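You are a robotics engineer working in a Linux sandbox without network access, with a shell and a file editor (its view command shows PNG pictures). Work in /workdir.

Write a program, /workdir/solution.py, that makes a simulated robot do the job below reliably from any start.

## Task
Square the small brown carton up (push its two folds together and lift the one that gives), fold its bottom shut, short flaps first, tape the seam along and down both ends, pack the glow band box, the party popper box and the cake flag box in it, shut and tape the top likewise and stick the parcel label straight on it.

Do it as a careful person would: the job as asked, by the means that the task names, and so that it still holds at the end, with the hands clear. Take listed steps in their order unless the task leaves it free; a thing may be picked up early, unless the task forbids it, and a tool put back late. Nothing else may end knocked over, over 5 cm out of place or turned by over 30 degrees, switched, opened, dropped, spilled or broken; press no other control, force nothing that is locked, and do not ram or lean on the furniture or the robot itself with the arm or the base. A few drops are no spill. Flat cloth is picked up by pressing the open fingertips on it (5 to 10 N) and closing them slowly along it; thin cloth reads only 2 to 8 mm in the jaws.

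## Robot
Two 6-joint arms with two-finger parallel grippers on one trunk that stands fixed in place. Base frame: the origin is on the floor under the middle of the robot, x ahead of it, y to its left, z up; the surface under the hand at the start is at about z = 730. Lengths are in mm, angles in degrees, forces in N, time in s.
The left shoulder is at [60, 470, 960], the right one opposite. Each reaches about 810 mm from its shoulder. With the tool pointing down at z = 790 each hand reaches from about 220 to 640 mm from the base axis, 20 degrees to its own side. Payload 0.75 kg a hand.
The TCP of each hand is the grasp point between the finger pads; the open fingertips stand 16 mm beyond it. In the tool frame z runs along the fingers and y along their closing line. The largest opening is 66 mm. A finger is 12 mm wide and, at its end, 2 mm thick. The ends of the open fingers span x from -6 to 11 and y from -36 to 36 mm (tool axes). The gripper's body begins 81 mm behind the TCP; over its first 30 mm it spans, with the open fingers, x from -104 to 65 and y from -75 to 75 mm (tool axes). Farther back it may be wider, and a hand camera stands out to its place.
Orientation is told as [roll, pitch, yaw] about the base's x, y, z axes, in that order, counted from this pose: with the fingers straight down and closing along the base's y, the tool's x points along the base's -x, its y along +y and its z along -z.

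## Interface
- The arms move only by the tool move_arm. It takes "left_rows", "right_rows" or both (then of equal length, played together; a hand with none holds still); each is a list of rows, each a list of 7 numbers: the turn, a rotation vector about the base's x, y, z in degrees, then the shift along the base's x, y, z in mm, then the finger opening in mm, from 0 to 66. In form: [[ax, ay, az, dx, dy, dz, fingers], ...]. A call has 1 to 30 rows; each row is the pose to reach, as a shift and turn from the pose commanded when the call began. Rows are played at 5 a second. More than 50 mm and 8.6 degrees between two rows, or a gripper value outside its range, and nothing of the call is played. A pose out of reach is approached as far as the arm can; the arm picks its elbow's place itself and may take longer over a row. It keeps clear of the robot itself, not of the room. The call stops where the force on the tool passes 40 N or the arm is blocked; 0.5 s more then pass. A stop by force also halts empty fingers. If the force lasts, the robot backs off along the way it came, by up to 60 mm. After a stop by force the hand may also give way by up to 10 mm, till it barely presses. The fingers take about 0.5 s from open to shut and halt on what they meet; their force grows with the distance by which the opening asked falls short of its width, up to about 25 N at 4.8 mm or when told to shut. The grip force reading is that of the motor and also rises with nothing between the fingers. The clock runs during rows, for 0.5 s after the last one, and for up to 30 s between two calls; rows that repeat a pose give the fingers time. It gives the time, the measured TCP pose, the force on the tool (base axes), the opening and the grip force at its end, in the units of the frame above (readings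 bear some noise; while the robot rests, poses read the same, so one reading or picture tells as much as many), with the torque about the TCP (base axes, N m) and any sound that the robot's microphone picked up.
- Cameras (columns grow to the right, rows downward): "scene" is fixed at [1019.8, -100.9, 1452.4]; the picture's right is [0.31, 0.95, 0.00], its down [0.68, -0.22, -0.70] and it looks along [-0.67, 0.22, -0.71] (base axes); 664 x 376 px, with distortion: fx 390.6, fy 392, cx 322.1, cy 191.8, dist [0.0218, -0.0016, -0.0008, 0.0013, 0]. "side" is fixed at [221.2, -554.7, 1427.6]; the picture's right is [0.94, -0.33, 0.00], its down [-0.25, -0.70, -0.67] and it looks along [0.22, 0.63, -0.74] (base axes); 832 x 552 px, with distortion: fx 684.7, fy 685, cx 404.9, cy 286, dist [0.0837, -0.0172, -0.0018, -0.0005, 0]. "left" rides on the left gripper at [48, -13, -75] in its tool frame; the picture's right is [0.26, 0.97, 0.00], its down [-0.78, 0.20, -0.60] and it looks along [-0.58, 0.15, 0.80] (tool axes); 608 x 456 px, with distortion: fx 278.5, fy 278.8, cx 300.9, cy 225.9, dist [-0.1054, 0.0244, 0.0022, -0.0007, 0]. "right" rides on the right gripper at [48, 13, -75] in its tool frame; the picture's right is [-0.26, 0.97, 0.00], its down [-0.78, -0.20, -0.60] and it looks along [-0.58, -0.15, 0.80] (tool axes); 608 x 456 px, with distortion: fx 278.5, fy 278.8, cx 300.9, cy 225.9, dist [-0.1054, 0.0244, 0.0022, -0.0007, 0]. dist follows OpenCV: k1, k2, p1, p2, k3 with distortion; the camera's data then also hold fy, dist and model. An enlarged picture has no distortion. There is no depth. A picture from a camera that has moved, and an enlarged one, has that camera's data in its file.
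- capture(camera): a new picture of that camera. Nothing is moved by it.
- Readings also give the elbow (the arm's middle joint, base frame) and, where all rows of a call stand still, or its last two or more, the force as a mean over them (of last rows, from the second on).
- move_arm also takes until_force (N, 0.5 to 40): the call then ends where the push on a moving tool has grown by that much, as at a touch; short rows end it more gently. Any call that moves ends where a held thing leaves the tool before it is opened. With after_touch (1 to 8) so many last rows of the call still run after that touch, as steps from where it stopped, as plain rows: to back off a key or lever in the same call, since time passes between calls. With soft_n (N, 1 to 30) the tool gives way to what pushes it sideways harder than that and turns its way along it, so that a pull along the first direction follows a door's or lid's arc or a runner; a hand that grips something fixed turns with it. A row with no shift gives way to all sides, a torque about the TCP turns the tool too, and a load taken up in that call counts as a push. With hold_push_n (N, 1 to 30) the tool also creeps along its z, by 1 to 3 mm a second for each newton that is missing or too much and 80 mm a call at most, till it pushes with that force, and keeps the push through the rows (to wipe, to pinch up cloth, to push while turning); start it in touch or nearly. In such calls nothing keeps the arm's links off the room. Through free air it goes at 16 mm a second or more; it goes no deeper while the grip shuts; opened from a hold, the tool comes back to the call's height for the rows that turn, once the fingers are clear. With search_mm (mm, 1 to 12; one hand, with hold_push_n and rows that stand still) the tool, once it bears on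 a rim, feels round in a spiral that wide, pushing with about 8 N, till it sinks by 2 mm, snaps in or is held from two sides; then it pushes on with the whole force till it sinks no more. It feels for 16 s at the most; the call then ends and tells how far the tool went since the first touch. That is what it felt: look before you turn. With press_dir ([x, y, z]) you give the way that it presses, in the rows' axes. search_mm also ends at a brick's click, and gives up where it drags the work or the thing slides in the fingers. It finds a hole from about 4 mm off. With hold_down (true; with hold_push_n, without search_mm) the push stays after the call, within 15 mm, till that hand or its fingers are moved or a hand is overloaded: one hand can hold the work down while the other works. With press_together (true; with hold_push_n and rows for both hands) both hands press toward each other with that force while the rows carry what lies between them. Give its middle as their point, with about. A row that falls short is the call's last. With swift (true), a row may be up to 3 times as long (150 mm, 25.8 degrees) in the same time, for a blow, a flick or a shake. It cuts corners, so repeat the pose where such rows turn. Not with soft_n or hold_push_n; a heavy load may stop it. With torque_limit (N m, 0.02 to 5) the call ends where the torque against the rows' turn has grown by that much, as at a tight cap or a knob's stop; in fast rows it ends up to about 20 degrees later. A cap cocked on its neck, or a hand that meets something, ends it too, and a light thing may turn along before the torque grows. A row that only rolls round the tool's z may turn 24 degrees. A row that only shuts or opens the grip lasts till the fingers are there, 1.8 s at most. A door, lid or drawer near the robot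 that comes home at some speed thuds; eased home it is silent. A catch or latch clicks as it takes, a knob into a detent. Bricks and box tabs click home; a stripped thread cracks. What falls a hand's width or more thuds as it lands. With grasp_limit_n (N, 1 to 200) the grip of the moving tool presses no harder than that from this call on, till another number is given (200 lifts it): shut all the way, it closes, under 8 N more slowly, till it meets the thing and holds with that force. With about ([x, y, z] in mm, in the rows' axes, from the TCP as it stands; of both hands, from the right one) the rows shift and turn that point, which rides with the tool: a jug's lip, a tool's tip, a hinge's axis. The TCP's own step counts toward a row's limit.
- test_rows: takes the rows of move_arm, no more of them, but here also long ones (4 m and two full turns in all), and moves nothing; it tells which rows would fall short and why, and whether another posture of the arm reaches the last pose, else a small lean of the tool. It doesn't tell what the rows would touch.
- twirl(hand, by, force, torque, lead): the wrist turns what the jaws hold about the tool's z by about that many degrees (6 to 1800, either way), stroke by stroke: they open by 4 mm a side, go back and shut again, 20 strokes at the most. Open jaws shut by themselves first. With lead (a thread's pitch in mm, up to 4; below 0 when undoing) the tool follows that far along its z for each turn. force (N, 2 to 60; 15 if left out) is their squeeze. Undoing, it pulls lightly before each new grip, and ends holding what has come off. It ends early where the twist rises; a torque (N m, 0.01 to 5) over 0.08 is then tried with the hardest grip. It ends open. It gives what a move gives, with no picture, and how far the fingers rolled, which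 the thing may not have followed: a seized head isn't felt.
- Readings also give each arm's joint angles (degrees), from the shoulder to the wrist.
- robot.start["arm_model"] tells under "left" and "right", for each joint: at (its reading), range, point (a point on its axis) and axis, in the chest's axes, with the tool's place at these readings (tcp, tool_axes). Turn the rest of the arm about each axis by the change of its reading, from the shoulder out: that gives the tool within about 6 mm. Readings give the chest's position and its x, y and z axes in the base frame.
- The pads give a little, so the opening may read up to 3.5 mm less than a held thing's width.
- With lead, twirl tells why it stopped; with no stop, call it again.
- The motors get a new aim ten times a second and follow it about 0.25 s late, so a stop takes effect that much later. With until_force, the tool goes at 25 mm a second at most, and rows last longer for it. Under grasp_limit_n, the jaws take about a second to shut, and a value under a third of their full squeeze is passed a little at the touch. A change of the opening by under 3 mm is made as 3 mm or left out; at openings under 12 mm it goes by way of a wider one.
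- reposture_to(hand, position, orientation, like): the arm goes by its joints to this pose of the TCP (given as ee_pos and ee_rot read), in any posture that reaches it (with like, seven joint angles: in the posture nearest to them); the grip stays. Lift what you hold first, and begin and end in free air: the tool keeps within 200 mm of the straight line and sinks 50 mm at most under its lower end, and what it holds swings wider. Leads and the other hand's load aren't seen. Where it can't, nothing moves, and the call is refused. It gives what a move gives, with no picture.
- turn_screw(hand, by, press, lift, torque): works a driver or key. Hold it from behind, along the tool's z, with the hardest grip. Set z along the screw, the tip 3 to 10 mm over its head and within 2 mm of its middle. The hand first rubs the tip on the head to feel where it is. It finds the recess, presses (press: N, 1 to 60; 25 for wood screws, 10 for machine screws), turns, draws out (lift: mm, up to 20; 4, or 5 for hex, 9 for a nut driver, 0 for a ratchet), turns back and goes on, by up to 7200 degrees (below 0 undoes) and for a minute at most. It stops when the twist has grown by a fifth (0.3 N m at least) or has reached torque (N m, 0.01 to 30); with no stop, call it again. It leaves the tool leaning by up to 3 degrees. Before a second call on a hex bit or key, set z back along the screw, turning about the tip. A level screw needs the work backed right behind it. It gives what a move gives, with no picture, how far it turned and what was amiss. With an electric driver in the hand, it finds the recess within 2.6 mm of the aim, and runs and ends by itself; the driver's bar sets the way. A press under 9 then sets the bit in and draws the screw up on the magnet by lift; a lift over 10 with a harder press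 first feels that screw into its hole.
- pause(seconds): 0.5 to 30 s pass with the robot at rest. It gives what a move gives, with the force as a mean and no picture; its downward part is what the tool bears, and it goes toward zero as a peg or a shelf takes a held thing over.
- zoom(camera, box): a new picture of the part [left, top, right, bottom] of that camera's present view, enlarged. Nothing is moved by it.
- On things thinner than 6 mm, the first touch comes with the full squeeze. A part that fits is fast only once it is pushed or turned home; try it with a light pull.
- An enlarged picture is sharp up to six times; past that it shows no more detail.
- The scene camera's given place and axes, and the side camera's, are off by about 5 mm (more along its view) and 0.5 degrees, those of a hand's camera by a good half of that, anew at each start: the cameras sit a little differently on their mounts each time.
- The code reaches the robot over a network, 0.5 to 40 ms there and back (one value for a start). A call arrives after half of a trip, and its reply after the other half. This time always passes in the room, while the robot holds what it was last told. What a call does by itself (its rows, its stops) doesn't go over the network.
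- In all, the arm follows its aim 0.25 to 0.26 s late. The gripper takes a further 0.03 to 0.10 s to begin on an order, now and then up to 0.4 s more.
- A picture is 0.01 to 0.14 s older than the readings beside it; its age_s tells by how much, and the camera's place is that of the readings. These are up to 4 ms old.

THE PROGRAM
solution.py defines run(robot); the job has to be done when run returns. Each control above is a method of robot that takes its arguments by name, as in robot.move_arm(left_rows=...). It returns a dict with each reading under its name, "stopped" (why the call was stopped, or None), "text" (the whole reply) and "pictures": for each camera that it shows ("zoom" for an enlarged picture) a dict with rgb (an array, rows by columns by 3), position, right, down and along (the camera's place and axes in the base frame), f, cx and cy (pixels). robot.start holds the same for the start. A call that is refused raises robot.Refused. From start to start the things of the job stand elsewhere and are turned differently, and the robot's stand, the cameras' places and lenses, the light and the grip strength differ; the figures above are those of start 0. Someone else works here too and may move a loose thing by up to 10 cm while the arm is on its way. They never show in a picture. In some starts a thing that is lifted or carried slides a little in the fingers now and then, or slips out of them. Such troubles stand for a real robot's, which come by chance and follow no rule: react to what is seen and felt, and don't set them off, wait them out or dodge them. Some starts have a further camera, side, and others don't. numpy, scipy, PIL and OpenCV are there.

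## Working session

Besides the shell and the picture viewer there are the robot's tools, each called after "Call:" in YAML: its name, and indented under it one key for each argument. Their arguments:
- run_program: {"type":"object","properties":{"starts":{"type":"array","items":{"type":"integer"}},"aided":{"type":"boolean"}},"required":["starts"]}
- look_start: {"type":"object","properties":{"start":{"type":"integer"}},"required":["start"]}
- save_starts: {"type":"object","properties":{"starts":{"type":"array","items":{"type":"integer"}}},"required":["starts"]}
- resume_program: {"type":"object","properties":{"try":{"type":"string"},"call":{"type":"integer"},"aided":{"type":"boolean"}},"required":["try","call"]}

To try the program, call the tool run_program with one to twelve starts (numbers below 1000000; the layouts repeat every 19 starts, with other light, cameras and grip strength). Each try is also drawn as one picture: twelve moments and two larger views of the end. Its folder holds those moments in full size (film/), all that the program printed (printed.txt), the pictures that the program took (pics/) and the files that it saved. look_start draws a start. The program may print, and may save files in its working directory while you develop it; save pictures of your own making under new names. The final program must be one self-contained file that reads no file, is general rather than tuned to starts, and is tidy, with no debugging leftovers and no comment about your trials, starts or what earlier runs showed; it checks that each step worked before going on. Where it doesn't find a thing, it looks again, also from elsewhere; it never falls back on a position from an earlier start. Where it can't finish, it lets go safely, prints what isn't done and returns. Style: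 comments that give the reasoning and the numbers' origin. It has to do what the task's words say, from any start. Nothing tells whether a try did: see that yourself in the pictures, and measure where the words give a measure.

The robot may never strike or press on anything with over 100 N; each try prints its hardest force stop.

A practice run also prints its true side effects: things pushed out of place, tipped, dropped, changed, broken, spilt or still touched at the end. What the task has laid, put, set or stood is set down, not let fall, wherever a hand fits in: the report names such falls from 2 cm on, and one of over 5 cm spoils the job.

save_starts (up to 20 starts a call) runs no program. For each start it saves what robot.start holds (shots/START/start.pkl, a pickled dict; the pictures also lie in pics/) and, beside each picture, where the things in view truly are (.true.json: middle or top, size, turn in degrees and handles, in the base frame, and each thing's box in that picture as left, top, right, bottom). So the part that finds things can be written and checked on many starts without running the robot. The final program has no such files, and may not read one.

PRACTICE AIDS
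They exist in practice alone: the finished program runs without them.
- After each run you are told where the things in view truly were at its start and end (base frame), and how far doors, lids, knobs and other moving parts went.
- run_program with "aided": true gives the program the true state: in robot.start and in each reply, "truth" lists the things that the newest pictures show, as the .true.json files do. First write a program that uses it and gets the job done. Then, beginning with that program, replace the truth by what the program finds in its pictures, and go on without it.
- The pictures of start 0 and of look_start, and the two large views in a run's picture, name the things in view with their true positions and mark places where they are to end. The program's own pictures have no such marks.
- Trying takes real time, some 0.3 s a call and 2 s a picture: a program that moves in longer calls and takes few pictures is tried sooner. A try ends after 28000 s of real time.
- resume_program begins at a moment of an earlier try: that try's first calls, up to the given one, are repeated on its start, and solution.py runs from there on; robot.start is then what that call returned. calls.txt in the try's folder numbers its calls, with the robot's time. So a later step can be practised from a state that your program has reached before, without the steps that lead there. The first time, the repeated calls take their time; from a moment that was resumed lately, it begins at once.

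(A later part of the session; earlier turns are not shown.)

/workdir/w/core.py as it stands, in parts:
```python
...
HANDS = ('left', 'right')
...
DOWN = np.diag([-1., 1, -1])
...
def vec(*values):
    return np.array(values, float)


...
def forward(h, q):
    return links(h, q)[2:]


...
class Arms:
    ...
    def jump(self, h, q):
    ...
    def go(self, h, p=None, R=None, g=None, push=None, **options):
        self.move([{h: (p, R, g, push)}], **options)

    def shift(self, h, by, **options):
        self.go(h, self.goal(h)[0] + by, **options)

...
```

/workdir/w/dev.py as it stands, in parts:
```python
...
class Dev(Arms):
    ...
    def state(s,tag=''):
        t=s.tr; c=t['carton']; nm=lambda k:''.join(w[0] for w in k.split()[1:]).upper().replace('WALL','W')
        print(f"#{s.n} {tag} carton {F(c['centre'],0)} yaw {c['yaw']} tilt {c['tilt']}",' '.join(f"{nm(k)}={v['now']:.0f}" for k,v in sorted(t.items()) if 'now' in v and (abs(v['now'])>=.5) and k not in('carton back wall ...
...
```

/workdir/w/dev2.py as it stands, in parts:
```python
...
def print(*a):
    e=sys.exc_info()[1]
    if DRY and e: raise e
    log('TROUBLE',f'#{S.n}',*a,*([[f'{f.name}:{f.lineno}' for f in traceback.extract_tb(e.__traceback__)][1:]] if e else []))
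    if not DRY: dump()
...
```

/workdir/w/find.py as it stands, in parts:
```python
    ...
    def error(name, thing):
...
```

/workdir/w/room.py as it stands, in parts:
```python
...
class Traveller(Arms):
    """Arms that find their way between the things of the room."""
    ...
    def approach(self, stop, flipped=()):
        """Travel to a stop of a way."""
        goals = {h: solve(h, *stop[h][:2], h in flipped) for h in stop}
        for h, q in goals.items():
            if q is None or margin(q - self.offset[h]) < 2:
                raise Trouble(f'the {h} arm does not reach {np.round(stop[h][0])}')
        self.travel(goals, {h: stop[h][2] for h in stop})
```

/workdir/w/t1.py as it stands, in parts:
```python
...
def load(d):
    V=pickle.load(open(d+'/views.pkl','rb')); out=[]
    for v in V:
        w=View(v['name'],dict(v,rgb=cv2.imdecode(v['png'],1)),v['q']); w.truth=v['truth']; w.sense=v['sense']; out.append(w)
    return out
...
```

```bash
cd /workdir; cat w/find.py
```

```text
# ---------------------------------------------------------------- finding things

# Hue (degrees) and least saturation of each paint, in a picture balanced so that the table is grey.
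PAINTS = {'card': (18, 44, .25), 'green': (85, 170, .22), 'blue': (195, 250, .22), 'pink': (315, 378, .16), 'red': (340, 376, .3)}


def sample(image, pixels):
    """An image's values at pixels, and zero outside of it."""
    flat = np.float32(pixels).reshape(-1, 2)
    rows = np.pad(flat, ((0, -len(flat) % 512), (0, 0))).reshape(-1, 512, 2)
    values = cv2.remap(image, rows, None, cv2.INTER_LINEAR) if len(flat) else image[:0]
    return values.reshape(-1, *image.shape[2:])[:len(flat)].reshape(pixels.shape[:-1] + image.shape[2:])


@functools.lru_cache(30)
def balanced(view):
    """The picture in parts of the table's colour, which takes out exposure and colour cast."""
    rgb = cv2.GaussianBlur(np.float32(view.rgb), (0, 0), .7)
    points = np.array(lattice(range(220, 590, 8), range(-540, 720, 8), [TABLE], 0), float)[:, :3]
    pixels = view.project(points[np.linalg.norm(points - view.p, axis=1) < 3 * (view.p[2] - TABLE)])
    seen = sample(rgb, pixels)[sample(view.free, pixels) > 0]
    grey = seen[(seen.min(1) > 70) & (np.abs(seen[:, :2] / (seen[:, 2:] + 1) - (.89, .93)) < (.19, .12)).all(1)]
    return rgb / np.float32(np.median(grey, 0) if len(grey) > 20 else (175, 180, 200))


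@functools.lru_cache(100)
def painted(view, paint):
    """Where the picture has that paint."""
    hue, saturation, value = cv2.split(cv2.cvtColor(balanced(view), cv2.COLOR_RGB2HSV))
    if paint in PAINTS:
        low, high, least = PAINTS[paint]
        mask = ((hue - low) % 360 < high - low) & (saturation > least) & (value > .12)
        if paint == 'card':  # Where its red is overexposed, brown turns pale yellow.
            mask |= (view.rgb[..., 0] > 245) & (abs(hue - 45) < 22) & (abs(saturation - .25) < .15)
    else:
        grey = saturation < .25
        mask = {'black': grey & (value < .55), 'pale': grey & (value > .9), 'white': grey & (value > 1.1),
                'odd': (value > 1.15) | (saturation > .3) & (value > .4)}[paint]
    return np.uint8(255) * (mask & (view.free > 0))


@functools.lru_cache(36)
def edges(view, paints, blur):
    """Thin ridges along the edges near these paints, as cosine and sine of twice their normal's direction."""
    if blur:
        wide = cv2.GaussianBlur(edges(view, paints, 0), (0, 0), blur) * np.hypot(1, blur / .8)
        return np.float32(wide / np.maximum(1, np.linalg.norm(wide, axis=2, keepdims=True)))
    image = np.log(balanced(view) + .15)
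    gx, gy = cv2.Sobel(image, -1, 1, 0, scale=1 / 8), cv2.Sobel(image, -1, 0, 1, scale=1 / 8)
    power = (gx * gx + gy * gy).sum(2)
    near = cv2.dilate(np.max([painted(view, paint) for paint in paints], 0), np.ones((5, 5))) > 0
    weight = near * cv2.erode(view.free, np.ones((5, 5))) / (cv2.dilate(power, np.ones((3, 3))) + .035 ** 2)
    return np.float32(np.dstack([(gx * gx - gy * gy).sum(2), 2 * (gx * gy).sum(2)]) * weight[..., None])


def block_marks(block):
    """Marks along a block's edges: place, tangent and the normals of the two faces that meet there."""
    marks = []
    for i, j, k in ((0, 1, 2), (1, 2, 0), (2, 0, 1)):
        count = int(block.half[i] / 4)
        along = np.linspace(-1, 1, 2 * count + 1)[1::2, None] * block.half[i] * block.R[:, i]
        for a, b in itertools.product((block.R[:, j], -block.R[:, j]), (block.R[:, k], -block.R[:, k])):
            marks.append(np.c_[block.centre + a * block.half[j] + b * block.half[k] + along, np.tile(np.r_[block.R[:, i], a, b], (count, 1))])
    return np.vstack(marks).reshape(-1, 4, 3)


def ring_marks(gun, centre, radius, z):
    return np.array([[gun.at(centre + radius * heading(a) + z * Z), *(gun.R @ d for d in (heading(a + 90), heading(a), np.sign(z) * Z))]
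                     for a in np.arange(0, 360, 360 / radius)])


def outline(thing):
    """A thing's marks, and the blocks that can hide them."""
    if isinstance(thing, Gun):
        handle = thing.part((-87.5, -16, 0), (131, 19, 28))
        rings = [ring_marks(thing, Gun.ROLL, radius, z) for radius, z in ((54, 24), (54, -24), (37.5, 25))]
        roll = [Block(thing.at(Gun.ROLL), thing.R @ Rz(a), (103, 28, 47)) for a in range(0, 180, 30)]
        if isinstance(thing, HeldGun):
            tab = Block(thing.at((140.5, -33.5, 0)), thing.R @ Rz(-43.5), (26, .2, 48))
            roller = [ring_marks(thing, Gun.ROLLER, 12, z) for z in (24, -24)]
            return np.vstack([block_marks(tab)] * 2 + roller + rings), [handle, tab] + roll
        return np.vstack([block_marks(handle)] * 2 + rings), [handle] + roll
    blocks = [thing.part((5.2, 0, -.5), (107.5, 120, 74)), thing.label()] if isinstance(thing, Feeder) else thing.blocks()
    return np.vstack([block_marks(block) for block in blocks]), blocks


def in_sight(view, marks, blocks):
    """Those of the marks that face the camera with nothing in between."""
    rays = view.p - marks[:, 0]
    facing = np.einsum('nkj,nj->nk', marks[:, 2:], rays).max(1) > 0
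    marks, rays = marks[facing], rays[facing]
    R, centre, half = (np.array([getattr(b, name) for b in blocks]) for name in ('R', 'centre', 'half'))
    start, step = (marks[:, 0] - centre[:, None]) @ R, rays @ R + 1e-9
    reach = np.abs(np.maximum(half - .1, .05)[:, None] / step)
    enter, leave = (-start / step - reach).max(2), (-start / step + reach).min(2)
    return marks[~((enter < leave) & (leave > 0) & (enter < 1)).any(0)]


def agreement(view, paints, blur, points, tangents):
    """For points (..., n, 3) with tangents (n, 3): how well the picture has an edge there, from -1 to 1."""
    middle = points.reshape(-1, *tangents.shape).mean(0)
    along = view.project(middle + tangents) - view.project(middle)
    twice = 2 * atan2(along[:, 1], along[:, 0])
    found = sample(edges(view, paints, blur), view.project(points))
    return -found[..., 0] * cos(twice) - found[..., 1] * sin(twice)


def support(views, paints, marks, blocks, blur=1.):
    """The agreement of all marks that the pictures can show."""
    found = []
    for view in views:
        shown = in_sight(view, marks, blocks)
        shown = shown[sample(view.free, view.project(shown[:, 0])) > 0]
        found.append(agreement(view, paints, blur, shown[:, 0], shown[:, 1]) if len(shown) else [])
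    return np.concatenate(found)


def slide(views, paints, thing, reach, swing, axes=np.eye(3)):
    """Shift a thing in the plane of the first two axes and turn it about the third till its edges fit best:
    first all over the given range on blurred edges, then ever nearer on sharper ones."""
    grain = np.median([norm(view.p - thing.centre) / view.focal[0] for view in views])
    for blur in (4., 2., 1., 1.):
        marks, blocks = outline(thing)
        radius = np.sqrt(((marks[:, 0] - thing.centre) ** 2).sum(1).mean())
        step = min(blur * grain, reach / 3)
        shifts = np.arange(-(reach // step), reach // step + 1) * step
        shifts = np.array([a * axes[:, 0] + b * axes[:, 1] for a in shifts for b in shifts])
        twist = min(np.degrees(step / radius), swing / 2)
        angles = np.arange(-(swing // twist), swing // twist + 1) * twist
        score = np.zeros((len(angles), len(shifts)))
        for view in views:
            shown = in_sight(view, marks, blocks)[::2 if blur > 2 else 1]
            for row, angle in zip(score, angles):
                R = turn(axes[:, 2] * angle)
                points = thing.centre + (shown[:, 0] - thing.centre) @ R.T + shifts[:, None]
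                row += agreement(view, paints, blur, points, shown[:, 1] @ R.T).sum(1) if len(shown) else 0
        i, j = np.unravel_index(score.argmax(), score.shape)
        thing, reach, swing = thing.moved(shifts[j], turn(axes[:, 2] * angles[i])), 1.2 * step, 1.2 * twist
    return thing


BOXES = {'glow band box': (180, 36, 36), 'party popper box': (110, 52, 42), 'cake flag box': (95, 50, 32)}
BOARDS = {'tape gun board': (350, 240, 9), 'order board': (160, 340, 9)}
CARD, ONE_WAY = ('card',), ('tape gun', 'label feeder')
# In the order of the search: what is found can't be taken for a later thing.
COLOURS = {'tape gun': ('red', 'card'), 'glow band box': ('green',), 'party popper box': ('blue',), 'cake flag box': ('pink', 'pale'),
           'label feeder': ('black', 'white'), 'carton': CARD, **dict.fromkeys(BOARDS, CARD)}
# The table as a grid of cells of 4 mm.
CELLS = np.stack(np.meshgrid(np.arange(140., 720, 4), np.arange(-620., 760, 4), [0.], indexing='ij'), -1)[:, :, 0]
ON_TABLE = CELLS[..., 0] > 170


def make(name, place=(0, 0), yaw=0., floor=TABLE + 9):
    """A thing as it lies on a board, or on another floor."""
    if name == 'carton':
        return Carton(place, 90 + wrap(yaw, 180), lying=True, shear=2.)
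    if name in ONE_WAY:
        kind, height = (Gun, 29) if name == 'tape gun' else (Feeder, 37.5)
        return kind(vec(*place, floor + height), Rz(yaw))
    size = {**BOXES, **BOARDS}[name]
    return Block(vec(*place, (TABLE if name in BOARDS else floor) + size[2] / 2), Rz(yaw), size)


def patches(name, thing):
    """A thing's painted patches, each as a block whose middle is at the level where it is best seen."""
    if name == 'tape gun':
        return [('red', thing.part((38, 8.5, 25), (64, 64, 0))), ('red', thing.part((-87.5, -16, 10), (131, 21, 0)))]
    if name == 'label feeder':
        return [('black', thing.part((0, 0, -30), (118, 120, 0))), ('white', thing.label())]
    if name == 'carton':
        return [('card', Block(thing.c, Rz(thing.az - 90), (253, 372, 0)))]
    if name in BOXES:
        return [(COLOURS[name][0], thing), ('white', thing.part((0, 0, thing.half[2]), (66, 2 * thing.half[1] - 12, 0)))]
    return [('card', thing)]


def within(block, points, by=0.):
    """Whether points lie over or under a level block that is grown by so much."""
    return (np.abs((points - block.centre) @ block.R)[..., :2] < block.half[:2] + by).all(-1)


def plan_view(views, paint, level):
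    """For each cell the share of the pictures that show that paint there, at that level."""
    points, votes, count = CELLS + level * Z, 0, .3
    for view in views:
        pixels = view.project(points)
        seen = (sample(view.free, pixels) > 0) * np.clip(3 * (view.p[2] - level) / np.linalg.norm(points - view.p, axis=2) - 1, 0, 1)
        votes, count = votes + seen * sample(painted(view, paint), pixels) / 255, count + seen
    return np.float32(votes / count)


def candidates(views, name, area):
    """Places and turns within an area of cells at which the plan view is like a thing: each of its patches
    painted, and a rim round that not. The best comes first, and the others differ from it in their turn."""
    parts, found = patches(name, make(name)), []
    maps = [plan_view(views, paint, block.centre[2]) * area for paint, block in parts]
    size = int(max(norm(block.half) + norm(block.centre[:2]) for _, block in parts) / 4) + 5
    grid, period = CELLS[:2 * size + 1, :2 * size + 1] - CELLS[size, size], 360 if name in ONE_WAY else 180
    for yaw in range(0, period, 6):
        points, score = grid @ Rz(yaw), 1
        for (_, block), share in zip(parts, maps):
            inside = within(block, points)
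            rim = within(block, points, 16) & ~inside
            kernel = inside / inside.sum() - .6 * rim / rim.sum()
            score = score * np.maximum(cv2.filter2D(share, -1, kernel, borderType=cv2.BORDER_CONSTANT), 0)
        found.append((score.max(), yaw, tuple(CELLS[np.unravel_index(score.argmax(), score.shape)][:2])))
    least = max(.4 * max(found)[0], .02)
    while found and max(found)[0] > least:
        _, yaw, place = max(found)
        yield place, yaw
        found = [other for other in found if abs(wrap(other[1] - yaw, period)) > 25]


def rating(name, views, thing):
    """How well the pictures bear a thing out: 0.4 to 0.75 where it truly is, under 0.3 elsewhere."""
    found = support(views, COLOURS[name], *outline(thing))
    return found.sum() / max(len(found), 25)


def best_of(name, views, options, least=.36):
    """The first option that fits well, else the best one, or None if none fits."""
    best = None
    for thing in options:
        value = rating(name, views, thing)
        if value > least:
            best, least = thing, value
        if value > .47:
            break
    return best


def showing(views, place, count=6):
    """The nearest pictures that show a place, and not from too low."""
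    good = [view for view in views if sample(view.free, view.project(place)[None])[0] and unit(view.p - place)[2] > .45]
    return sorted(good, key=lambda view: norm(view.p - place))[:count]


def search(views, name, area, boards=None, least=.36):
    """A thing, wherever it lies within an area of cells, or None. It lies on a board unless the boards say otherwise."""
    guesses = [make(name, place, yaw) for place, yaw in itertools.islice(candidates(views, name, area), 5)]
    if boards:
        guesses = [make(name, g.centre[:2], g.yaw, TABLE + 9 * any(within(b, g.centre) for b in boards)) for g in guesses]
    near = showing(views, guesses[0].centre) if guesses else []
    return best_of(name, near, (slide(near, COLOURS[name], guess, 30, 14) for guess in guesses), least) if near else None


def find_things(views):
    """All things of the job that the pictures show."""
    things, area = {}, ON_TABLE
    for name in COLOURS:
        thing = search(views, name, area, least=.2 if name in BOARDS else .36)  # What lies on a board hides much of its rim.
        if thing:
            things[name] = thing
            if COLOURS[name][0] in ('red', 'card'):
                area = area & ~np.any([within(block, CELLS, 6) for _, block in patches(name, thing)], 0)
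    return things


def strangers(views, things):
    """Whatever else lies on the table, as blocks; their height is taken as 60 mm."""
    odd = plan_view(views, 'odd', TABLE + 15) > .6
    for name, thing in things.items():
        odd &= ~within(patches(name, thing)[0][1] if name == 'carton' else thing, CELLS, 30)
    count, labels = cv2.connectedComponents(cv2.morphologyEx(np.uint8(odd), cv2.MORPH_OPEN, np.ones((7, 7))))
    boxes = [cv2.minAreaRect(np.float32(CELLS[labels == k][:, :2])) for k in range(1, count)]
    return [Block((*middle, TABLE + 30), Rz(yaw), (*size, 60)) for middle, size, yaw in boxes if size[0] * size[1] > 2500]


def lengthwise(name, views, thing):
    """The thing where it fits best along its own length; its long edges alone would fit anywhere."""
    return max((thing.moved(shift * thing.R[:, 0], np.eye(3)) for shift in range(-108, 109, 4)),
               key=lambda option: (support(views, COLOURS[name], *outline(option), 2.) - .2).sum())


def fit_thing(name, views, guess, boards):
    """A thing at or near its last place, or as far off as someone may have moved it."""
    def refined(thing):
        return thing and slide(views, COLOURS[name], lengthwise(name, views, thing), 6, 3)

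    near = refined(slide(views, COLOURS[name], guess, 14, 6))
    if rating(name, views, near) > .6 and norm(near.centre - guess.centre) < 15:
        return near
    far = refined(search(views, name, np.linalg.norm((CELLS - guess.centre)[..., :2], axis=2) < 170 + guess.half[0], boards))
    return best_of(name, views, [max(filter(None, (far, near)), key=lambda thing: rating(name, views, thing))], .5)


def stays(name, views, thing):
    """Whether a last look from close by still finds the thing in its place."""
    seen = slide(views, COLOURS[name], thing, 9, 3)
    seen = seen if name == 'carton' else lengthwise(name, views, seen)
    return norm(seen.centre - thing.centre) < 7 and rating(name, views, seen) > (.15 if name == 'carton' else .35)


def lies_inside(name, views, carton):
    """Whether a box is seen in the open carton. Its paint fills at least 6 % of the mouth in the better picture,
    and the print on the other boxes at most 1.5 %."""
    mouth = np.array([carton.c + a * carton.u + b * carton.v + 50 * Z for a in range(-104, 105, 4) for b in range(-70, 71, 4)])
    return max(sample(painted(view, COLOURS[name][0]), view.project(mouth)).mean() for view in views) > .03 * 255


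def fit_label(views, guess, reach):
    """The label within reach of a guess, or None. One edge alone would give a support of 0.35."""
    label = slide(views, ('white',), guess, reach, reach / 2)
    found = support(views, ('white',), *outline(label))
    return label if found.sum() > .45 * max(len(found), 25) else None


def tape_along(views, carton):
    """Whether there is tape at 15 places along the seam, from the left end wall over the top to the right one.
    Tape has at least 23 % more red to its blue than the card beside it, and bare card at most 8 %."""
    ends = [[(carton.c + s * 113.7 * carton.u + z * Z, s * carton.u) for z in (5, 20, 35)] for s in (1, -1)]
    top = [(carton.c + along * carton.u + 52 * Z, Z) for along in range(100, -101, -25)]
    found = []
    for place, normal in ends[0] + top + ends[1][::-1]:
        contrasts = [0]
        for view in views:
            pixels = view.project(place + vec(-14, -8, 8, 14, -50, -40, 40, 50)[:, None] * carton.v)
            colour, free = np.log(sample(balanced(view), pixels) + .02), sample(view.free, pixels) > 0
            red = colour[:, 0] - colour[:, 2]
            if unit(view.p - place) @ normal > .25 and min(free[:4].sum(), free[4:].sum()) > 1:
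                contrasts.append(np.median(red[:4][free[:4]]) - np.median(red[4:][free[4:]]))
        found.append(max(contrasts) > .14)
    return np.array(found)


def climb(merit, start, steps):
    """Follow a merit uphill, in ever smaller steps on ever sharper edges. Returns the merit and the place reached."""
    for blur, size in ((3., 1), (1.5, .5), (1., .25)):
        best = merit(start, blur)
        for step in [*size * np.array(steps), *-size * np.array(steps)] * 3:
            while (value := merit(start + step, blur)) > best:
                best, start = value, start + step
    return best, tuple(start)


def height_error(views):
    """How much higher than they are the pictures show the gun and the boxes."""
    def error(name, thing):
        marks, blocks = outline(thing)
        shown = [(view, in_sight(view, marks, blocks)) for view in showing(views, thing.centre, 10)]

        def merit(how, blur):
            R = Rz(how[3])
            return sum(agreement(view, COLOURS[name], blur, thing.centre + how[:3] + (own[:, 0] - thing.centre) @ R.T,
                                 own[:, 1] @ R.T).sum() for view, own in shown if len(own))

        return max(climb(merit, vec(0, 0, z, 0), np.diag([2, 2, 2, 1])) for z in (-7, 0, 7))[1][2]

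    found = {name: search(views, name, ON_TABLE, least=.25) for name in ('tape gun', *BOXES)}
    return np.median([error(name, thing) for name, thing in found.items() if thing] or [0])


def fit_held_gun(views, pose):
    """The gun in the tool's axes, or None."""
    def placed(how):
        gun = HeldGun.hanging(*how)
        return HeldGun(pose[0] + pose[1] @ gun.centre, pose[1] @ gun.R)

    def merit(how, blur):
        odd = norm((how - vec(how[0], 0, 63, 8)) / (10, 10, 10, 5))
        return support(views, COLOURS['tape gun'], *outline(placed(how)), blur).sum() - 3 * odd ** 2

    grid = [vec(angle, pry, along, 8) for angle in range(9, 64, 3) for pry in (-6, -3, 0, 3, 6) for along in (58, 66, 74)]
    steps = (1.5, 0, 0, 0), (0, 1.5, 0, 0), (0, 0, 4, 0), (0, 0, 0, 3), (1, 0, 0, 3.5)
    how = max(climb(merit, start, steps) for start in sorted(grid, key=lambda how: -merit(how, 4.))[:3])[1]
    return best_of('tape gun', views, [placed(how)]) and HeldGun.hanging(*how)


def refine_carton(views, guess, reach, swing):
    """The carton's place, shear and flap angles, beginning with a guess."""
    def merit(option, part=slice(None)):
        blocks = option.blocks()
        found = support(views, CARD, np.vstack([block_marks(block) for block in blocks[part]]), blocks, 1.5)
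        return (found - .25).sum() - .04 * np.abs(option.upper - guess.upper).sum()

    def sheared(shear):
        """While it lies, most of what is seen is the upper wall, so that one is kept in its place."""
        return carton.but(shear=shear, place=carton.place + carton.lying * 75 * (cos(shear) - cos(carton.shear)) * carton.u[:2])

    carton = slide(views, CARD, guess, reach, swing)
    for changes, wide in ((np.arange(-24, 25, 4), True), (np.arange(-4, 5, 2), False)):
        if guess.shear > 15 and not guess.lower:
            carton = max((sheared(carton.shear + change / 2) for change in changes), key=merit)
        for k in (1, 3, 0, 2) * (not guess.lying and not guess.taped):
            if k % 2 or max(carton.upper[1::2]) < 45:
                angles = np.arange(-30, 96 if k % 2 else 126, 5) if wide else carton.upper[k] + changes
                carton = max((carton.but(upper=np.where(np.arange(4) == k, angle, carton.upper)) for angle in angles),
                             key=lambda option: merit(option, slice(3 * k + 1, 3 * k + 2)))
        carton = slide(views, CARD, carton, changes[-1] / 2, changes[-1] / 6)
    return carton


def fit_carton(views, guess):
    """The carton as the pictures show it, or None. If it isn't as expected, it is sought farther off,
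    and an open tube also at other shears."""
    near = refine_carton(views, guess, 45, 12)
    if rating('carton', views, near) > .42:
        return near
    shears = (2, 20, 40, 60, 80) if guess.lying and not guess.lower else (guess.shear,)
    return best_of('carton', views, itertools.chain([near], (refine_carton(views, guess.but(shear=a), 120, 24) for a in shears)), .33)
```

```bash
cd /workdir; ls runs/089_start23; sed -n 478,490p runs/089_start23/calls.txt | cut -c1-260; grep -n -E "^#(47[0-9]|48[0-9]|49[0-9]) " runs/089_start23/trace.txt | cut -c1-200; cat w/mk2.sh w/rep.sh w/dry.sh
```

```text
calls.txt
film
film.png
keys.pkl
log.txt
pics
printed.txt
solution.py
state.pkl
trace.txt
478 1053.9 s capture
479 1056.1 s move_arm
480 1057.0 s move_arm
481 1058.4 s move_arm
482 1059.7 s move_arm
483 1060.0 s capture
484 1061.3 s move_arm
485 1062.8 s move_arm
486 1063.8 s move_arm
487 1066.4 s move_arm
488 1070.7 s move_arm
489 1071.0 s capture
490 1071.3 s capture
324:#470 pack:1974 l p=[345,25,783] e=[-0.4,0.2,-0.8] F=[2,-2,5] w=60.1 
325:#471 pack:1976 l p=[343,12,969] e=[-0.5,-0.2,0.1] F=[-12,19,-7] w=59.8 
326:#472 travel:565 l p=[319,148,1088] e=[-0.4,-0.1,1.3] F=[9,-11,6] w=65.8 r p=[385,-160,1093] e=[-2.8,-3,6.2] F=[6,6,3] w=66.0 
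327:#473 watch:1275 l p=[319,149,1088] e=[-0.3,0.4,1] F=[7,-9,6] w=65.8 r p=[385,-160,1093] e=[-2.9,-3.1,6.1] F=[6,4,3] w=66.0 
328:#476 travel:565 l p=[260,449,962] e=[-0.7,-1.8,2.1] F=[8,-2,2] w=65.8 
329:#477 watch:1275 l p=[260,450,962] e=[-0.9,-1.5,2.1] F=[7,-2,2] w=65.8 
330:#479 travel:565 l p=[242,425,819] e=[0.4,0.4,-0.6] F=[3,-1,6] w=65.8 
331:#480 pack:1940 l p=[243,425,801] e=[0.8,0.5,0.8] F=[4,2,5] w=65.8 
332:#481 settle:334 l p=[244,424,799] e=[1.8,-1.4,-1.1] F=[3,0,4] w=65.8 
333:#482 settle:334 l p=[239,426,799] e=[-2.5,0.9,-0.6] F=[1,-1,4] w=65.8 
334:#484 pack:1945 l p=[240,426,789] e=[-1.3,1.3,18.7] F=[4,-0,4] w=65.8 
335:#485 pack:1946 l p=[240,427,788] e=[-1.9,1.6,17.8] F=[5,2,4] w=47.6 
336:#486 pack:1947 l p=[240,427,788] e=[-2,1.6,17.7] F=[5,3,5] w=47.5 
337:#487 pack:1953 l p=[240,429,957] e=[-2,3.7,16.9] F=[0,-1,-8] w=47.5 
338:#488 travel:565 l p=[337,-14,977] e=[-1,1,18.3] F=[-11,14,-5] w=47.5 
339:#491 pack:1972 l p=[338,-15,846] e=[0.5,0.1,17] F=[3,-4,4] w=47.5 
340:#492 pack:1973 l p=[337,-28,795] e=[1.1,-0.7,21.5] F=[4,-4,5] w=47.5 
341:#493 pack:1974 l p=[336,-27,791] e=[0.3,1.1,17.4] F=[-3,7,4] w=58.4 
342:#494 pack:1976 l p=[338,-15,975] e=[0.4,0.8,16.6] F=[-2,2,-6] w=58.4 
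343:#495 travel:565 l p=[320,148,1106] e=[0.8,-1.8,18.8] F=[7,-10,4] w=66.0 r p=[385,-156,1087] e=[-2.1,-0.1,-0.3] F=[-7,-6,-4] w=66.0 
344:#496 watch:1275 l p=[320,148,1106] e=[0.7,-1.5,18.6] F=[8,-10,5] w=66.0 r p=[385,-156,1087] e=[-2,0,-0.2] F=[-6,-6,-4] w=66.0 
345:#499 travel:565 l p=[386,173,957] e=[0.6,1.1,17.5] F=[2,-2,4] w=66.0 r p=[330,-175,942] e=[-1.4,1.7,2.1] F=[8,5,1] w=66.0 
#!/bin/sh
# w/mk2.sh 'python line' : dev build
cd /workdir; cat w/core.py w/room.py w/eye.py $(ls w/find.py 2>/dev/null) w/job.py w/dev2.py > solution.py; echo "$1" >> solution.py; python3 -c "import ast;ast.parse(open('solution.py').read())"
#!/bin/sh
# w/rep.sh 085 : compact report of a batch
cd /workdir; for d in runs/$1_*; do echo "${d#runs/}: $(grep '^==' $d/log.txt | tail -1 | cut -c4-60) | $(grep -E '^   tape' $d/log.txt | cut -c9- | tr '\n' ' ')"; grep -E 'STOPPED|FAILED|TROUBLE| moved |None  |stays.* False|MISSING|NOTE' $d/log.txt | cut -c1-${2:-170} | head -${3:-6} | sed 's/^/    /'; done
#!/bin/sh
cd /workdir; OMP_NUM_THREADS=1 python3 w/dry2.py "$@" > /tmp/dry.txt 2>&1; grep -E "^[0-9]|FAILED|! square|! label|Error" /tmp/dry.txt | tr '\n' ' ' | sed 's/ \([0-9]*: calls\)/\n\1/g; s/  */ /g; s/array//g' | cut -c1-260; echo
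grep -E "^[0-9]|^   ! [0-9]" /tmp/dry.txt | sed "s/'//g" | awk '/^[0-9]/{n=$1; next} {k=$2; $1="";$2=""; if(index(a[k],$0)==0) a[k]=a[k] " " n $0} END{for(k in a) print k, a[k]}' | sed 's/  */ /g' | sort -n | cut -c1-300
```

```bash
cd /workdir; for s in 22 23 24 30 31 32 33 26 27 28; do grep -H STOPPED runs/089_start$s/log.txt | cut -c1-200; done; for n in $(grep STOPPED runs/089_start22/log.txt | sed 's/#\([0-9]*\).*/\1/'); do echo "-- $n"; awk -v n=$n '{k=substr($1,2)+0; if(k>=n-3 && k<=n+9) print}' runs/089_start22/trace.txt | cut -c1-190; done; for n in $(grep STOPPED runs/089_start23/log.txt | sed 's/#\([0-9]*\).*/\1/'); do echo "-- $n"; awk -v n=$n '{k=substr($1,2)+0; if(k>=n-2 && k<=n+7) print}' runs/089_start23/trace.txt | cut -c1-190; done
```

```text
runs/089_start22/log.txt:#364 STOPPED stopped in row 8 (left hand): the held thing left the tool; the commanded pose is now the 
runs/089_start22/log.txt:#555 STOPPED stopped in row 17 (right hand): the held thing left the tool; the commanded pose is now th
runs/089_start23/log.txt:#518 STOPPED stopped in row 19 (right hand): the force on the tool passed its limit at 40 N (the readin
-- 364
#361 pack:1945 l p=[386,326,780] e=[0.7,-0.7,0.4] F=[3,-1,4] w=65.8 
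#362 pack:1946 l p=[385,327,778] e=[-0.9,-0.5,-2] F=[0,-1,6] w=51.0 
#363 pack:1947 l p=[385,327,778] e=[-0.9,-0.5,-2] F=[2,-1,5] w=51.0 
#365 pack:1953 l p=[386,328,956] e=[0.1,1,5.9] F=[1,0,-5] w=12.0 
#366 pack:1960 l p=[387,327,959] e=[0.9,-0.6,8.7] F=[-1,-0,-4] w=65.5 
#367 pack:1961 l p=[387,327,1016] e=[1.2,-0.4,5.6] F=[1,-0,-6] w=65.5 
#368 travel:565 l p=[413,410,974] e=[2.4,-1.5,8.7] F=[-0,-2,3] w=65.5 
#369 watch:1275 l p=[413,410,974] e=[2.3,-1.4,8.4] F=[0,-1,4] w=65.5 
#371 travel:565 l p=[384,289,837] e=[3.3,-2.3,6.7] F=[1,0,4] w=65.5 
#372 pack:1940 l p=[384,288,818] e=[3.7,-2.8,7.9] F=[1,0,3] w=65.5 
-- 555
#553 take_gun:1788 r p=[336,-401,773] e=[-1.8,-0.4,10.2] F=[2,-1,4] w=49.8 
#554 take_gun:1790 r p=[335,-401,772] e=[-2.9,0.2,8.5] F=[0,1,3] w=22.0 
#555 take_gun:1795 r p=[402,-409,912] e=[0,0,0] F=[1,-0,0] w=0.0 
#556 take_gun:1804 r p=[402,-409,912] e=[0.2,-0.1,0.3] F=[2,1,-4] w=50.0 
#557 take_gun:1805 r p=[404,-408,987] e=[2.3,1.2,5.6] F=[0,-1,-5] w=50.0 
#558 travel:565 r p=[460,-382,979] e=[2.7,1.5,5.7] F=[-9,-2,-3] w=66.0 
#559 watch:1275 r p=[460,-382,979] e=[2.9,1.6,5.8] F=[-8,-3,-3] w=66.0 
#561 travel:565 r p=[369,-412,840] e=[3.1,1.4,7.1] F=[9,2,-3] w=66.0 
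#563 take_gun:1788 r p=[369,-414,769] e=[2.7,-0.4,5.8] F=[2,-0,4] w=50.0 
#564 settle:334 r p=[368,-411,766] e=[1.7,2.5,2.7] F=[3,0,4] w=50.0 
-- 518
#516 settle:334 r p=[297,-80,878] e=[0.4,0.9,-0.2] F=[-6,-4,4] w=66.0 
#517 shut:1743 l p=[323,95,848] e=[-1.7,3.2,14] F=[2,-2,8] w=66.0 r p=[298,-82,834] e=[0.8,-1,-0.7] F=[-0,2,14] w=66.0 
#518 shut:1744 l p=[367,90,873] e=[0,0,0] F=[10,-2,4] w=20.5 r p=[343,-89,868] e=[0,0,0] F=[4,-2,3] w=21.8 
#519 let_go:1493 r p=[363,-141,962] e=[0.5,1.4,5.2] F=[-0,1,-6] w=34.1 
#520 let_go:1493 l p=[402,133,966] e=[-0.4,-2.2,5.4] F=[-3,0,-6] w=31.1 
#521 travel:565 l p=[270,215,1038] e=[0.3,-1.6,9.9] F=[7,-6,4] w=66.0 r p=[468,-208,1033] e=[-1.3,2.4,4.8] F=[-14,-4,-5] w=66.0 
#522 watch:1275 l p=[270,215,1038] e=[0.3,-1.5,9.7] F=[6,-5,4] w=66.0 r p=[468,-208,1033] e=[-1.2,2.4,4.9] F=[-13,-4,-5] w=66.0 
#525 travel:565 l p=[387,149,886] e=[-1.2,-0.5,5.3] F=[2,-1,5] w=66.0 r p=[330,-117,886] e=[-0.7,2.5,5.7] F=[1,0,4] w=66.0 
```

```bash
cd /workdir; python3 - <<'E'
import pickle,numpy as np
d=pickle.load(open('runs/089_start23/state.pkl','rb'))
for l in d['lags']:
    if l['step']==12 and l['where'] in('pack:1940','pack:1945','settle:334'): print(l['where'],np.round(l['sent'],2).tolist(),np.round(l['read']-l['sent'],2))
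E
cat > w/x1.py <<'E'

def run(robot):
    log=open('log.txt','w')
    def L(*a): print(*a,file=log,flush=True)
    A=Traveller(robot)
    def show(tag,full=False):
        L(tag,*[(h,np.round(A.last[h+'_ee_pos'],1).tolist(),'sent',np.round(forward(h,A.sent[h])[0],1).tolist(),'err',np.round(A.error(h),1).tolist()) for h in HANDS])
        if full: L('    ',A.last['text'].replace('\n',' | ')[:900])
    for h in HANDS: A.jump(h,A.aim[h]+1)
    show('synced',True)
    q=QQ
    p,R=forward('left',q)
    A.approach({'left':(p+60*Z,R,66)}); show('above')
    A.go('left',p+15*Z); show('near')
    r=robot.test_rows(left_rows=[[0,0,0,0,0,-5*k,66] for k in range(1,12)]); L({k:v for k,v in r.items() if k!='text'}); L(r['text'])
    for dx in (10,20,40):
        r=robot.test_rows(left_rows=[[0,0,0,dx,0,0,66]]+[[0,0,0,dx,0,-5*k,66] for k in range(1,12)]); L(dx,r['text'][:400])
    A.go('left',p-30*Z,step=8); show('down',True)
    A.shift('left',100*Z); show('up')
    A.jump('left',A.aim['left']); show('jumped',True)
    A.shift('left',30*Z); show('up')
    A.approach({'right':(vec(300,-100,800),DOWN,0)}); show('r above')
    try: A.go('right',vec(300,-100,730),step=6,until_force=12)
    except Stopped as e: L(e)
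    show('stopped',True)
    A.shift('right',80*Z); show('up'); A.shift('left',-30*Z); show('left down')
    A.jump('right',A.aim['right']); A.jump('left',A.aim['left']); show('jumped')
    A.shift('right',30*Z); show('up')
    try: A.go('right',vec(300,-100,710),step=8)
    except Stopped as e: L(e)
    show('stopped',True)
    A.shift('right',80*Z); show('up'); A.shift('left',30*Z); show('left up')
E
```

```text
pack:1940 [-4.77, 1.63, 152.87, 29.33, 34.59, -131.86] [ 0.02 -0.51 -0.04 -0.2   0.17  0.52]
settle:334 [-4.74, 2.08, 152.68, 29.24, 34.9, -132.28] [ 0.38  0.13 -0.46  0.12  0.1  -0.16]
settle:334 [-5.1, 1.48, 153.1, 28.93, 34.97, -131.68] [ 0.1   0.14 -0.23 -0.14  0.22 -0.06]
pack:1945 [-5.1, 9.82, 153.54, 36.41, 27.78, -140.7] [ 0.02 -5.33 -0.39 -5.09  4.44  5.82]
```

```bash
cd /workdir; sed -i 's/q=QQ/q=vec(-5.1, 1.48, 153.1, 28.93, 34.97, -131.68)/' w/x1.py; cat w/core.py w/room.py w/x1.py > solution.py; python3 -c "import ast;ast.parse(open('solution.py').read())"
```

```text
(no output)
```

Call:
run_program:
  starts: [23]
  aided: true

```text
start 23: the program ran to its end; ended at 27 s after 22 calls; force stops 1, the hardest at 42 N; side effects: none; picture: runs/090_start23/film.png
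truly, at the start (base frame, mm): small brown carton middle [342.0, 74.0, 732.0], turned -99.0 degrees; glow band box middle [302.0, -245.0, 757.0], turned -2.0 degrees; small brown carton inside top [298.0, 81.0, 808.0], turned -99.0 degrees; party popper box middle [323.0, 374.0, 760.0], turned -105.0 degrees; cake flag box middle [241.0, 397.0, 755.0], turned -105.0 degrees; parcel label middle [434.0, 344.0, 814.0], turned -105.0 degrees; small brown carton back wall middle [317.0, -74.0, 741.0], turned to 178.0 degrees (shut 90.0, open 0.0); small brown carton back bottom flap middle [230.0, -60.0, 741.0], turned to 0.0 degrees (shut 90.0, open 0.0); small brown carton front bottom flap middle [254.0, 88.0, 732.0], turned to 0.0 degrees (shut 90.0, open 0.0); small brown carton left wall middle [348.0, 108.0, 738.0], turned to 2.0 degrees (shut 90.0, open 0.0); small brown carton left bottom flap middle [264.0, 122.0, 738.0], turned to 0.0 degrees (shut 90.0, open 0.0); small brown carton back top flap middle [405.0, -89.0, 741.0], turned to 0.0 degrees (shut 90.0, open 0.0); small brown carton front top flap middle [430.0, 59.0, 732.0], turned to 0.0 degrees (shut 90.0, open 0.0); small brown carton left top flap middle [431.0, 95.0, 738.0], turned to 0.0 degrees (shut 90.0, open 0.0); small brown carton right top flap middle [395.0, -123.0, 734.0], turned to -0.0 degrees (shut 90.0, open 0.0); label feeder middle [459.0, 337.0, 776.0], turned -105.0 degrees
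truly, at the end (base frame, mm): small brown carton middle [349.0, 88.0, 732.0], turned -99.0 degrees; glow band box middle [302.0, -245.0, 757.0], turned -2.0 degrees; small brown carton inside top [305.0, 95.0, 809.0], turned -99.0 degrees; party popper box middle [323.0, 374.0, 760.0], turned -105.0 degrees; cake flag box middle [241.0, 397.0, 755.0], turned -105.0 degrees; parcel label middle [434.0, 344.0, 814.0], turned -105.0 degrees; small brown carton back wall middle [325.0, -60.0, 741.0], turned to 178.0 degrees (shut 90.0, open 0.0); small brown carton back bottom flap middle [238.0, -45.0, 741.0], turned to 0.0 degrees (shut 90.0, open 0.0); small brown carton back top flap middle [413.0, -74.0, 741.0], turned to 0.0 degrees (shut 90.0, open 0.0); small brown carton right top flap middle [403.0, -108.0, 734.0], turned to 0.0 degrees (shut 90.0, open 0.0); order board middle [361.0, 364.0, 734.0], turned -105.0 degrees; small brown carton front bottom flap middle [262.0, 103.0, 732.0], turned to -0.0 degrees (shut 90.0, open 0.0); small brown carton front top flap middle [437.0, 74.0, 732.0], turned to -0.0 degrees (shut 90.0, open 0.0); small brown carton left wall middle [355.0, 123.0, 738.0], turned to 2.0 degrees (shut 90.0, open 0.0); small brown carton left bottom flap middle [271.0, 137.0, 738.0], turned to 0.0 degrees (shut 90.0, open 0.0); yellow birthday t-shirt middle [300.0, 619.0, 758.0], its own corners (two of the hem, then the upper outer ends) [[237.0, 637.0, 732.0], [266.0, 550.0, 732.0], [296.0, 523.0, 731.0], [256.0, 701.0, 731.0]], the middle of its top edge [400.0, 598.0, 732.0], 20% lying open
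truly, parts that move: small brown carton back wall turns from 90 (shut) to 0 (open) degrees: 178 at the start, 178 to 178 on the way, 178 at the end; small brown carton back bottom flap turns from 90 (shut) to 0 (open) degrees: 0 at the start, 0 to 0 on the way, 0 at the end; small brown carton front bottom flap turns from 90 (shut) to 0 (open) degrees: 0 at the start, 0 to 0 on the way, -0 at the end; small brown carton left wall turns from 90 (shut) to 0 (open) degrees: 2 at the start, 2 to 2 on the way, 2 at the end; small brown carton left bottom flap turns from 90 (shut) to 0 (open) degrees: 0 at the start, 0 to 0 on the way, 0 at the end; small brown carton back top flap turns from 90 (shut) to 0 (open) degrees: 0 at the start, 0 to 0 on the way, 0 at the end; small brown carton front top flap turns from 90 (shut) to 0 (open) degrees: 0 at the start, 0 to 0 on the way, -0 at the end; small brown carton left top flap turns from 90 (shut) to 0 (open) degrees: 0 at the start, 0 to 0 on the way, 0 at the end
```

```bash
cd /workdir; cut -c1-1000 runs/090_start23/log.txt
```

```text
synced ('left', [309.0, 330.0, 1008.9], 'sent', [307.0, 329.4, 1008.4], 'err', [-0.1, -0.6, -0.3]) ('right', [273.5, 12.0, 934.2], 'sent', [271.3, 12.2, 936.7], 'err', [-0.9, 0.0, -0.1])
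     clock: 1.5 | left_ee_pos: [309.0, 330.0, 1008.9] | left_ee_rot: [0.8, 3.8, 0.0] | left_contact_force: [2.2, -0.2, 5.3] | left_moment: [0.0, -0.16, -0.03] | left_width: 66.0 | left_gripper_force: 0.0 | left_joint angles: [28.6, -10.4, 0.0, 111.5, 1.1, 82.7, 28.3] | left_elbow: [64.0, 467.9, 1265.8] | right_ee_pos: [273.5, 12.0, 934.2] | right_ee_rot: [-2.7, 2.6, -0.1] | right_contact_force: [-0.2, -0.3, 2.6] | right_moment: [0.26, -0.19, 0.03] | right_width: 66.0 | right_gripper_force: 0.1 | right_joint angles: [65.7, 40.5, 0.0, 52.5, 1.3, 90.5, 65.6] | right_elbow: [159.2, -251.0, 1149.0] | chest position: [-0.0, -0.1, 959.9] | chest axes: [[1.0, 0.0, 0.0], [0.0, 1.0, 0.0], [0.0, 0.0, 1.0]]
above ('left', [243.0, 430.2, 856.8], 'sent', [243.6, 431.0, 860.3], 'err', [2.5, -0.3, 0.2]) ('right', [272.3, 11.6, 932.3], 'sent', [271.3, 12.2, 936.7], 'err', [-2.1, -0.4, -2.0])
near ('left', [242.3, 431.0, 812.0], 'sent', [240.6, 431.0, 810.6], 'err', [1.8, 0.5, 0.4]) ('right', [272.1, 11.5, 932.1], 'sent', [271.3, 12.2, 936.7], 'err', [-2.3, -0.5, -2.2])
{'stopped': None, 'left hand would fall short': "row 9, 10, 11 (row 9: the arm would meet the robot's body; short by 4.0 mm and 0.0 degrees; no clear posture reaches the last pose from here; it does with the tool turned by [3.0, 14.0, -4.0] degrees about the base axes)", 'truth': [{'name': 'small brown carton', 'centre': [342.0, 74.0, 732.0], 'size': [220.0, 101.0, 4.0], 'yaw': -99.0, 'tilt': 0, 'foot_top_z': [730.0, 733.0]}, {'name': 'glow band box', 'centre': [302.0, -245.0, 757.0], 'size': [180.0, 36.0, 36.0], 'yaw': -2.0, 'tilt': 0, 'foot_top_z': [739.0, 775.0]}, {'name': 'small brown carton inside', 'top': [298.0, 81.0, 808.0], 'size': [208.0, 138.0], 'yaw': -99.0}, {'name': 'party popper box', 'centre': [323.0, 374.0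, 760.0], 'size': [110.0, 52.0, 42.0], 'yaw': -105.0, 'tilt': 0, 'foot_top_z': [739.0, 781.0]}, {'name': 'cake flag box', 'centre': [241.0, 397.0, 755.0], 'size': [95.0, 50.0, 32.0], 'yaw': -105.0, 'tilt': 0, 'foot_top_z': [739.0, 771.0]}, {'name': 'parcel label', 'ce
left hand would fall short: row 9, 10, 11 (row 9: the arm would meet the robot's body; short by 4.0 mm and 0.0 degrees; no clear posture reaches the last pose from here; it does with the tool turned by [3.0, 14.0, -4.0] degrees about the base axes)
10 every row is in reach
20 every row is in reach
40 every row is in reach
down ('left', [241.7, 431.1, 789.8], 'sent', [240.2, 431.4, 765.6], 'err', [1.2, 0.6, 23.2]) ('right', [272.0, 11.5, 931.9], 'sent', [271.3, 12.2, 936.7], 'err', [-2.4, -0.5, -2.4])
     clock: 9.0 | left_ee_pos: [241.7, 431.1, 789.8] | left_ee_rot: [-0.9, -16.9, -101.4] | left_contact_force: [3.0, 0.2, 5.9] | left_moment: [-0.12, 0.19, -0.12] | left_width: 66.0 | left_gripper_force: 0.1 | left_joint angles: [-5.0, 3.5, 0.0, 153.0, 30.1, 33.0, -133.4] | left_elbow: [137.0, 476.9, 1256.0] | left hand out of reach, approached as far as the arm can: row 4 (row 4: the arm would meet the robot's body; short by 9.0 mm and 0.0 degrees) | right_ee_pos: [272.0, 11.5, 931.9] | right_ee_rot: [-3.2, 2.8, -0.1] | right_contact_force: [-0.9, -2.5, 1.1] | right_moment: [0.11, -0.08, 0.05] | right_width: 66.0 | right_gripper_force: 0.0 | right_joint angles: [65.7, 40.7, 0.0, 52.7, 1.3, 90.7, 65.7] | right_elbow: [159.2, -251.0, 1149.0] | left joints allow a turn about the tool's z of: [40.0, -230.0] | chest position: [-0.0, -0.1, 959.9] | chest axes: [[1.0, 0.0, 0.0], [0.0, 1.0, 0.0], [
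up ('left', [241.5, 431.8, 889.1], 'sent', [247.8, 432.5, 873.8], 'err', [1.0, 1.3, 22.5]) ('right', [271.9, 11.4, 931.6], 'sent', [271.3, 12.2, 936.7], 'err', [-2.5, -0.6, -2.7])
jumped ('left', [245.6, 431.7, 871.5], 'sent', [244.3, 430.9, 869.6], 'err', [5.1, 1.2, 4.9]) ('right', [271.8, 11.4, 931.5], 'sent', [271.3, 12.2, 936.7], 'err', [-2.6, -0.6, -2.8])
     clock: 10.9 | left_ee_pos: [245.6, 431.7, 871.5] | left_ee_rot: [0.0, -16.6, -101.3] | left_contact_force: [1.7, 1.4, 5.1] | left_moment: [-0.03, 0.22, -0.09] | left_width: 66.0 | left_gripper_force: 0.0 | left_joint angles: [-5.1, -15.8, 0.0, 148.1, 19.7, 54.2, -119.0] | left_elbow: [35.9, 468.1, 1265.1] | right_ee_pos: [271.8, 11.4, 931.5] | right_ee_rot: [-3.3, 2.9, -0.1] | right_contact_force: [-1.0, -2.8, 0.9] | right_moment: [0.11, -0.12, 0.05] | right_width: 66.0 | right_gripper_force: 0.1 | right_joint angles: [65.7, 40.7, 0.0, 52.8, 1.3, 90.7, 65.7] | right_elbow: [159.2, -250.2, 1149.0] | chest position: [-0.0, -0.1, 959.9] | chest axes: [[1.0, 0.0, 0.0], [0.0, 1.0, 0.0], [0.0, 0.0, 1.0]]
up ('left', [240.7, 431.7, 896.0], 'sent', [246.5, 431.8, 904.2], 'err', [0.2, 1.2, -0.6]) ('right', [271.7, 11.3, 931.2], 'sent', [271.3, 12.2, 936.7], 'err', [-2.7, -0.7, -3.1])
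r above ('left', [241.2, 431.8, 898.1], 'sent', [246.5, 431.8, 904.2], 'err', [0.7, 1.3, 1.5]) ('right', [299.8, -102.6, 796.9], 'sent', [305.3, -96.3, 815.7], 'err', [-0.2, -2.6, -3.1])
stopped in row 10 (right hand): the force on the tool changed by as much as was asked; the commanded pose now lies on the row's line, as far along as the tool got
stopped ('left', [242.0, 432.2, 898.4], 'sent', [242.0, 432.2, 898.4], 'err', [0.0, 0.0, 0.0]) ('right', [300.7, -102.0, 758.2], 'sent', [300.7, -102.0, 758.2], 'err', [0.0, 0.0, 0.0])
     clock: 17.1 | left_ee_pos: [242.0, 432.2, 898.4] | left_ee_rot: [-0.6, -16.7, -101.5] | left_contact_force: [-0.4, 1.8, -1.1] | left_moment: [-0.05, 0.0, -0.02] | left_width: 66.0 | left_gripper_force: 0.2 | left_joint angles: [-5.2, -20.5, 0.0, 145.5, 18.0, 61.8, -116.4] | left_elbow: [11.0, 466.0, 1262.0] | right_ee_pos: [300.7, -102.0, 758.2] | right_ee_rot: [0.0, -0.2, 0.5] | right_contact_force: [2.9, 4.3, 4.4] | right_moment: [-0.09, 0.03, 0.07] | right_width: 0.0 | right_gripper_force: 15.1 | right_joint angles: [56.9, 36.1, 0.0, 98.2, -0.2, 45.6, 56.5] | right_elbow: [183.0, -282.2, 1166.9] | right joints allow a turn about the tool's z of: [120.0, -230.0] | chest position: [-0.1, -0.1, 959.9] | chest axes: [[1.0, 0.0, 0.0001], [0.0, 1.0, 0.0], [-0.0001, 0.0, 1.0]] | stopped in row 10 (right hand): the force on the tool changed by as much as was asked; the commanded pose now lies
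up ('left', [242.1, 432.1, 898.4], 'sent', [242.0, 432.2, 898.4], 'err', [0.1, -0.1, 0.0]) ('right', [303.9, -95.3, 843.3], 'sent', [305.0, -94.3, 858.3], 'err', [3.2, 6.7, 5.1])
left down ('left', [245.0, 431.4, 871.2], 'sent', [242.3, 431.7, 867.3], 'err', [3.0, -0.8, 2.8]) ('right', [303.8, -95.3, 844.2], 'sent', [305.0, -94.3, 858.3], 'err', [3.1, 6.7, 6.0])
jumped ('left', [244.4, 431.9, 869.9], 'sent', [245.8, 432.6, 871.5], 'err', [2.4, -0.3, 1.5]) ('right', [300.8, -99.8, 839.7], 'sent', [303.4, -97.8, 848.6], 'err', [0.1, 2.2, 1.5])
up ('left', [244.4, 432.0, 869.8], 'sent', [245.8, 432.6, 871.5], 'err', [2.4, -0.2, 1.4]) ('right', [300.8, -99.7, 865.3], 'sent', [304.6, -95.7, 888.5], 'err', [0.1, 2.3, -2.9])
stopped in row 19 (right hand): the force on the tool passed its limit at 42 N (the readings are from after the stop); the commanded pose is now the measured one
stopped ('left', [244.3, 432.1, 869.8], 'sent', [244.3, 432.1, 869.8], 'err', [0.0, 0.0, 0.0]) ('right', [308.9, -87.1, 758.4], 'sent', [308.9, -87.1, 758.4], 'err', [0.0, 0.0, 0.0])
     clock: 25.4 | left_ee_pos: [244.3, 432.1, 869.8] | left_ee_rot: [0.0, -16.6, -101.6] | left_contact_force: [0.6, 0.5, -0.5] | left_moment: [0.0, -0.02, -0.02] | left_width: 66.0 | left_gripper_force: 0.0 | left_joint angles: [-5.2, -15.7, 0.0, 148.4, 19.8, 53.8, -119.6] | left_elbow: [36.0, 467.9, 1264.9] | right_ee_pos: [308.9, -87.1, 758.4] | right_ee_rot: [2.5, -2.1, 0.5] | right_contact_force: [2.6, 3.3, -0.6] | right_moment: [0.26, -0.17, 0.01] | right_width: 0.3 | right_gripper_force: 0.6 | right_joint angles: [57.1, 36.8, 0.0, 96.6, -0.4, 43.3, 56.8] | right_elbow: [183.9, -279.1, 1163.9] | right joints allow a turn about the tool's z of: [110.0, -230.0] | chest position: [-0.0, -0.1, 959.9] | chest axes: [[1.0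, 0.0, 0.0], [0.0, 1.0, 0.0], [0.0, 0.0, 1.0]] | stops so far: 1, the hardest at 42 N | stopped in row 19 (right hand): the force on the tool passed its limit at 42 N (the r
up ('left', [244.3, 432.1, 869.8], 'sent', [244.3, 432.1, 869.8], 'err', [0.0, -0.0, 0.0]) ('right', [310.6, -83.7, 844.9], 'sent', [313.0, -79.3, 859.5], 'err', [1.7, 3.4, 6.5])
left up ('left', [247.4, 432.8, 900.2], 'sent', [250.2, 433.4, 907.6], 'err', [3.1, 0.7, 0.4]) ('right', [310.6, -83.7, 846.4], 'sent', [313.0, -79.3, 859.5], 'err', [1.7, 3.4, 8.0])
```

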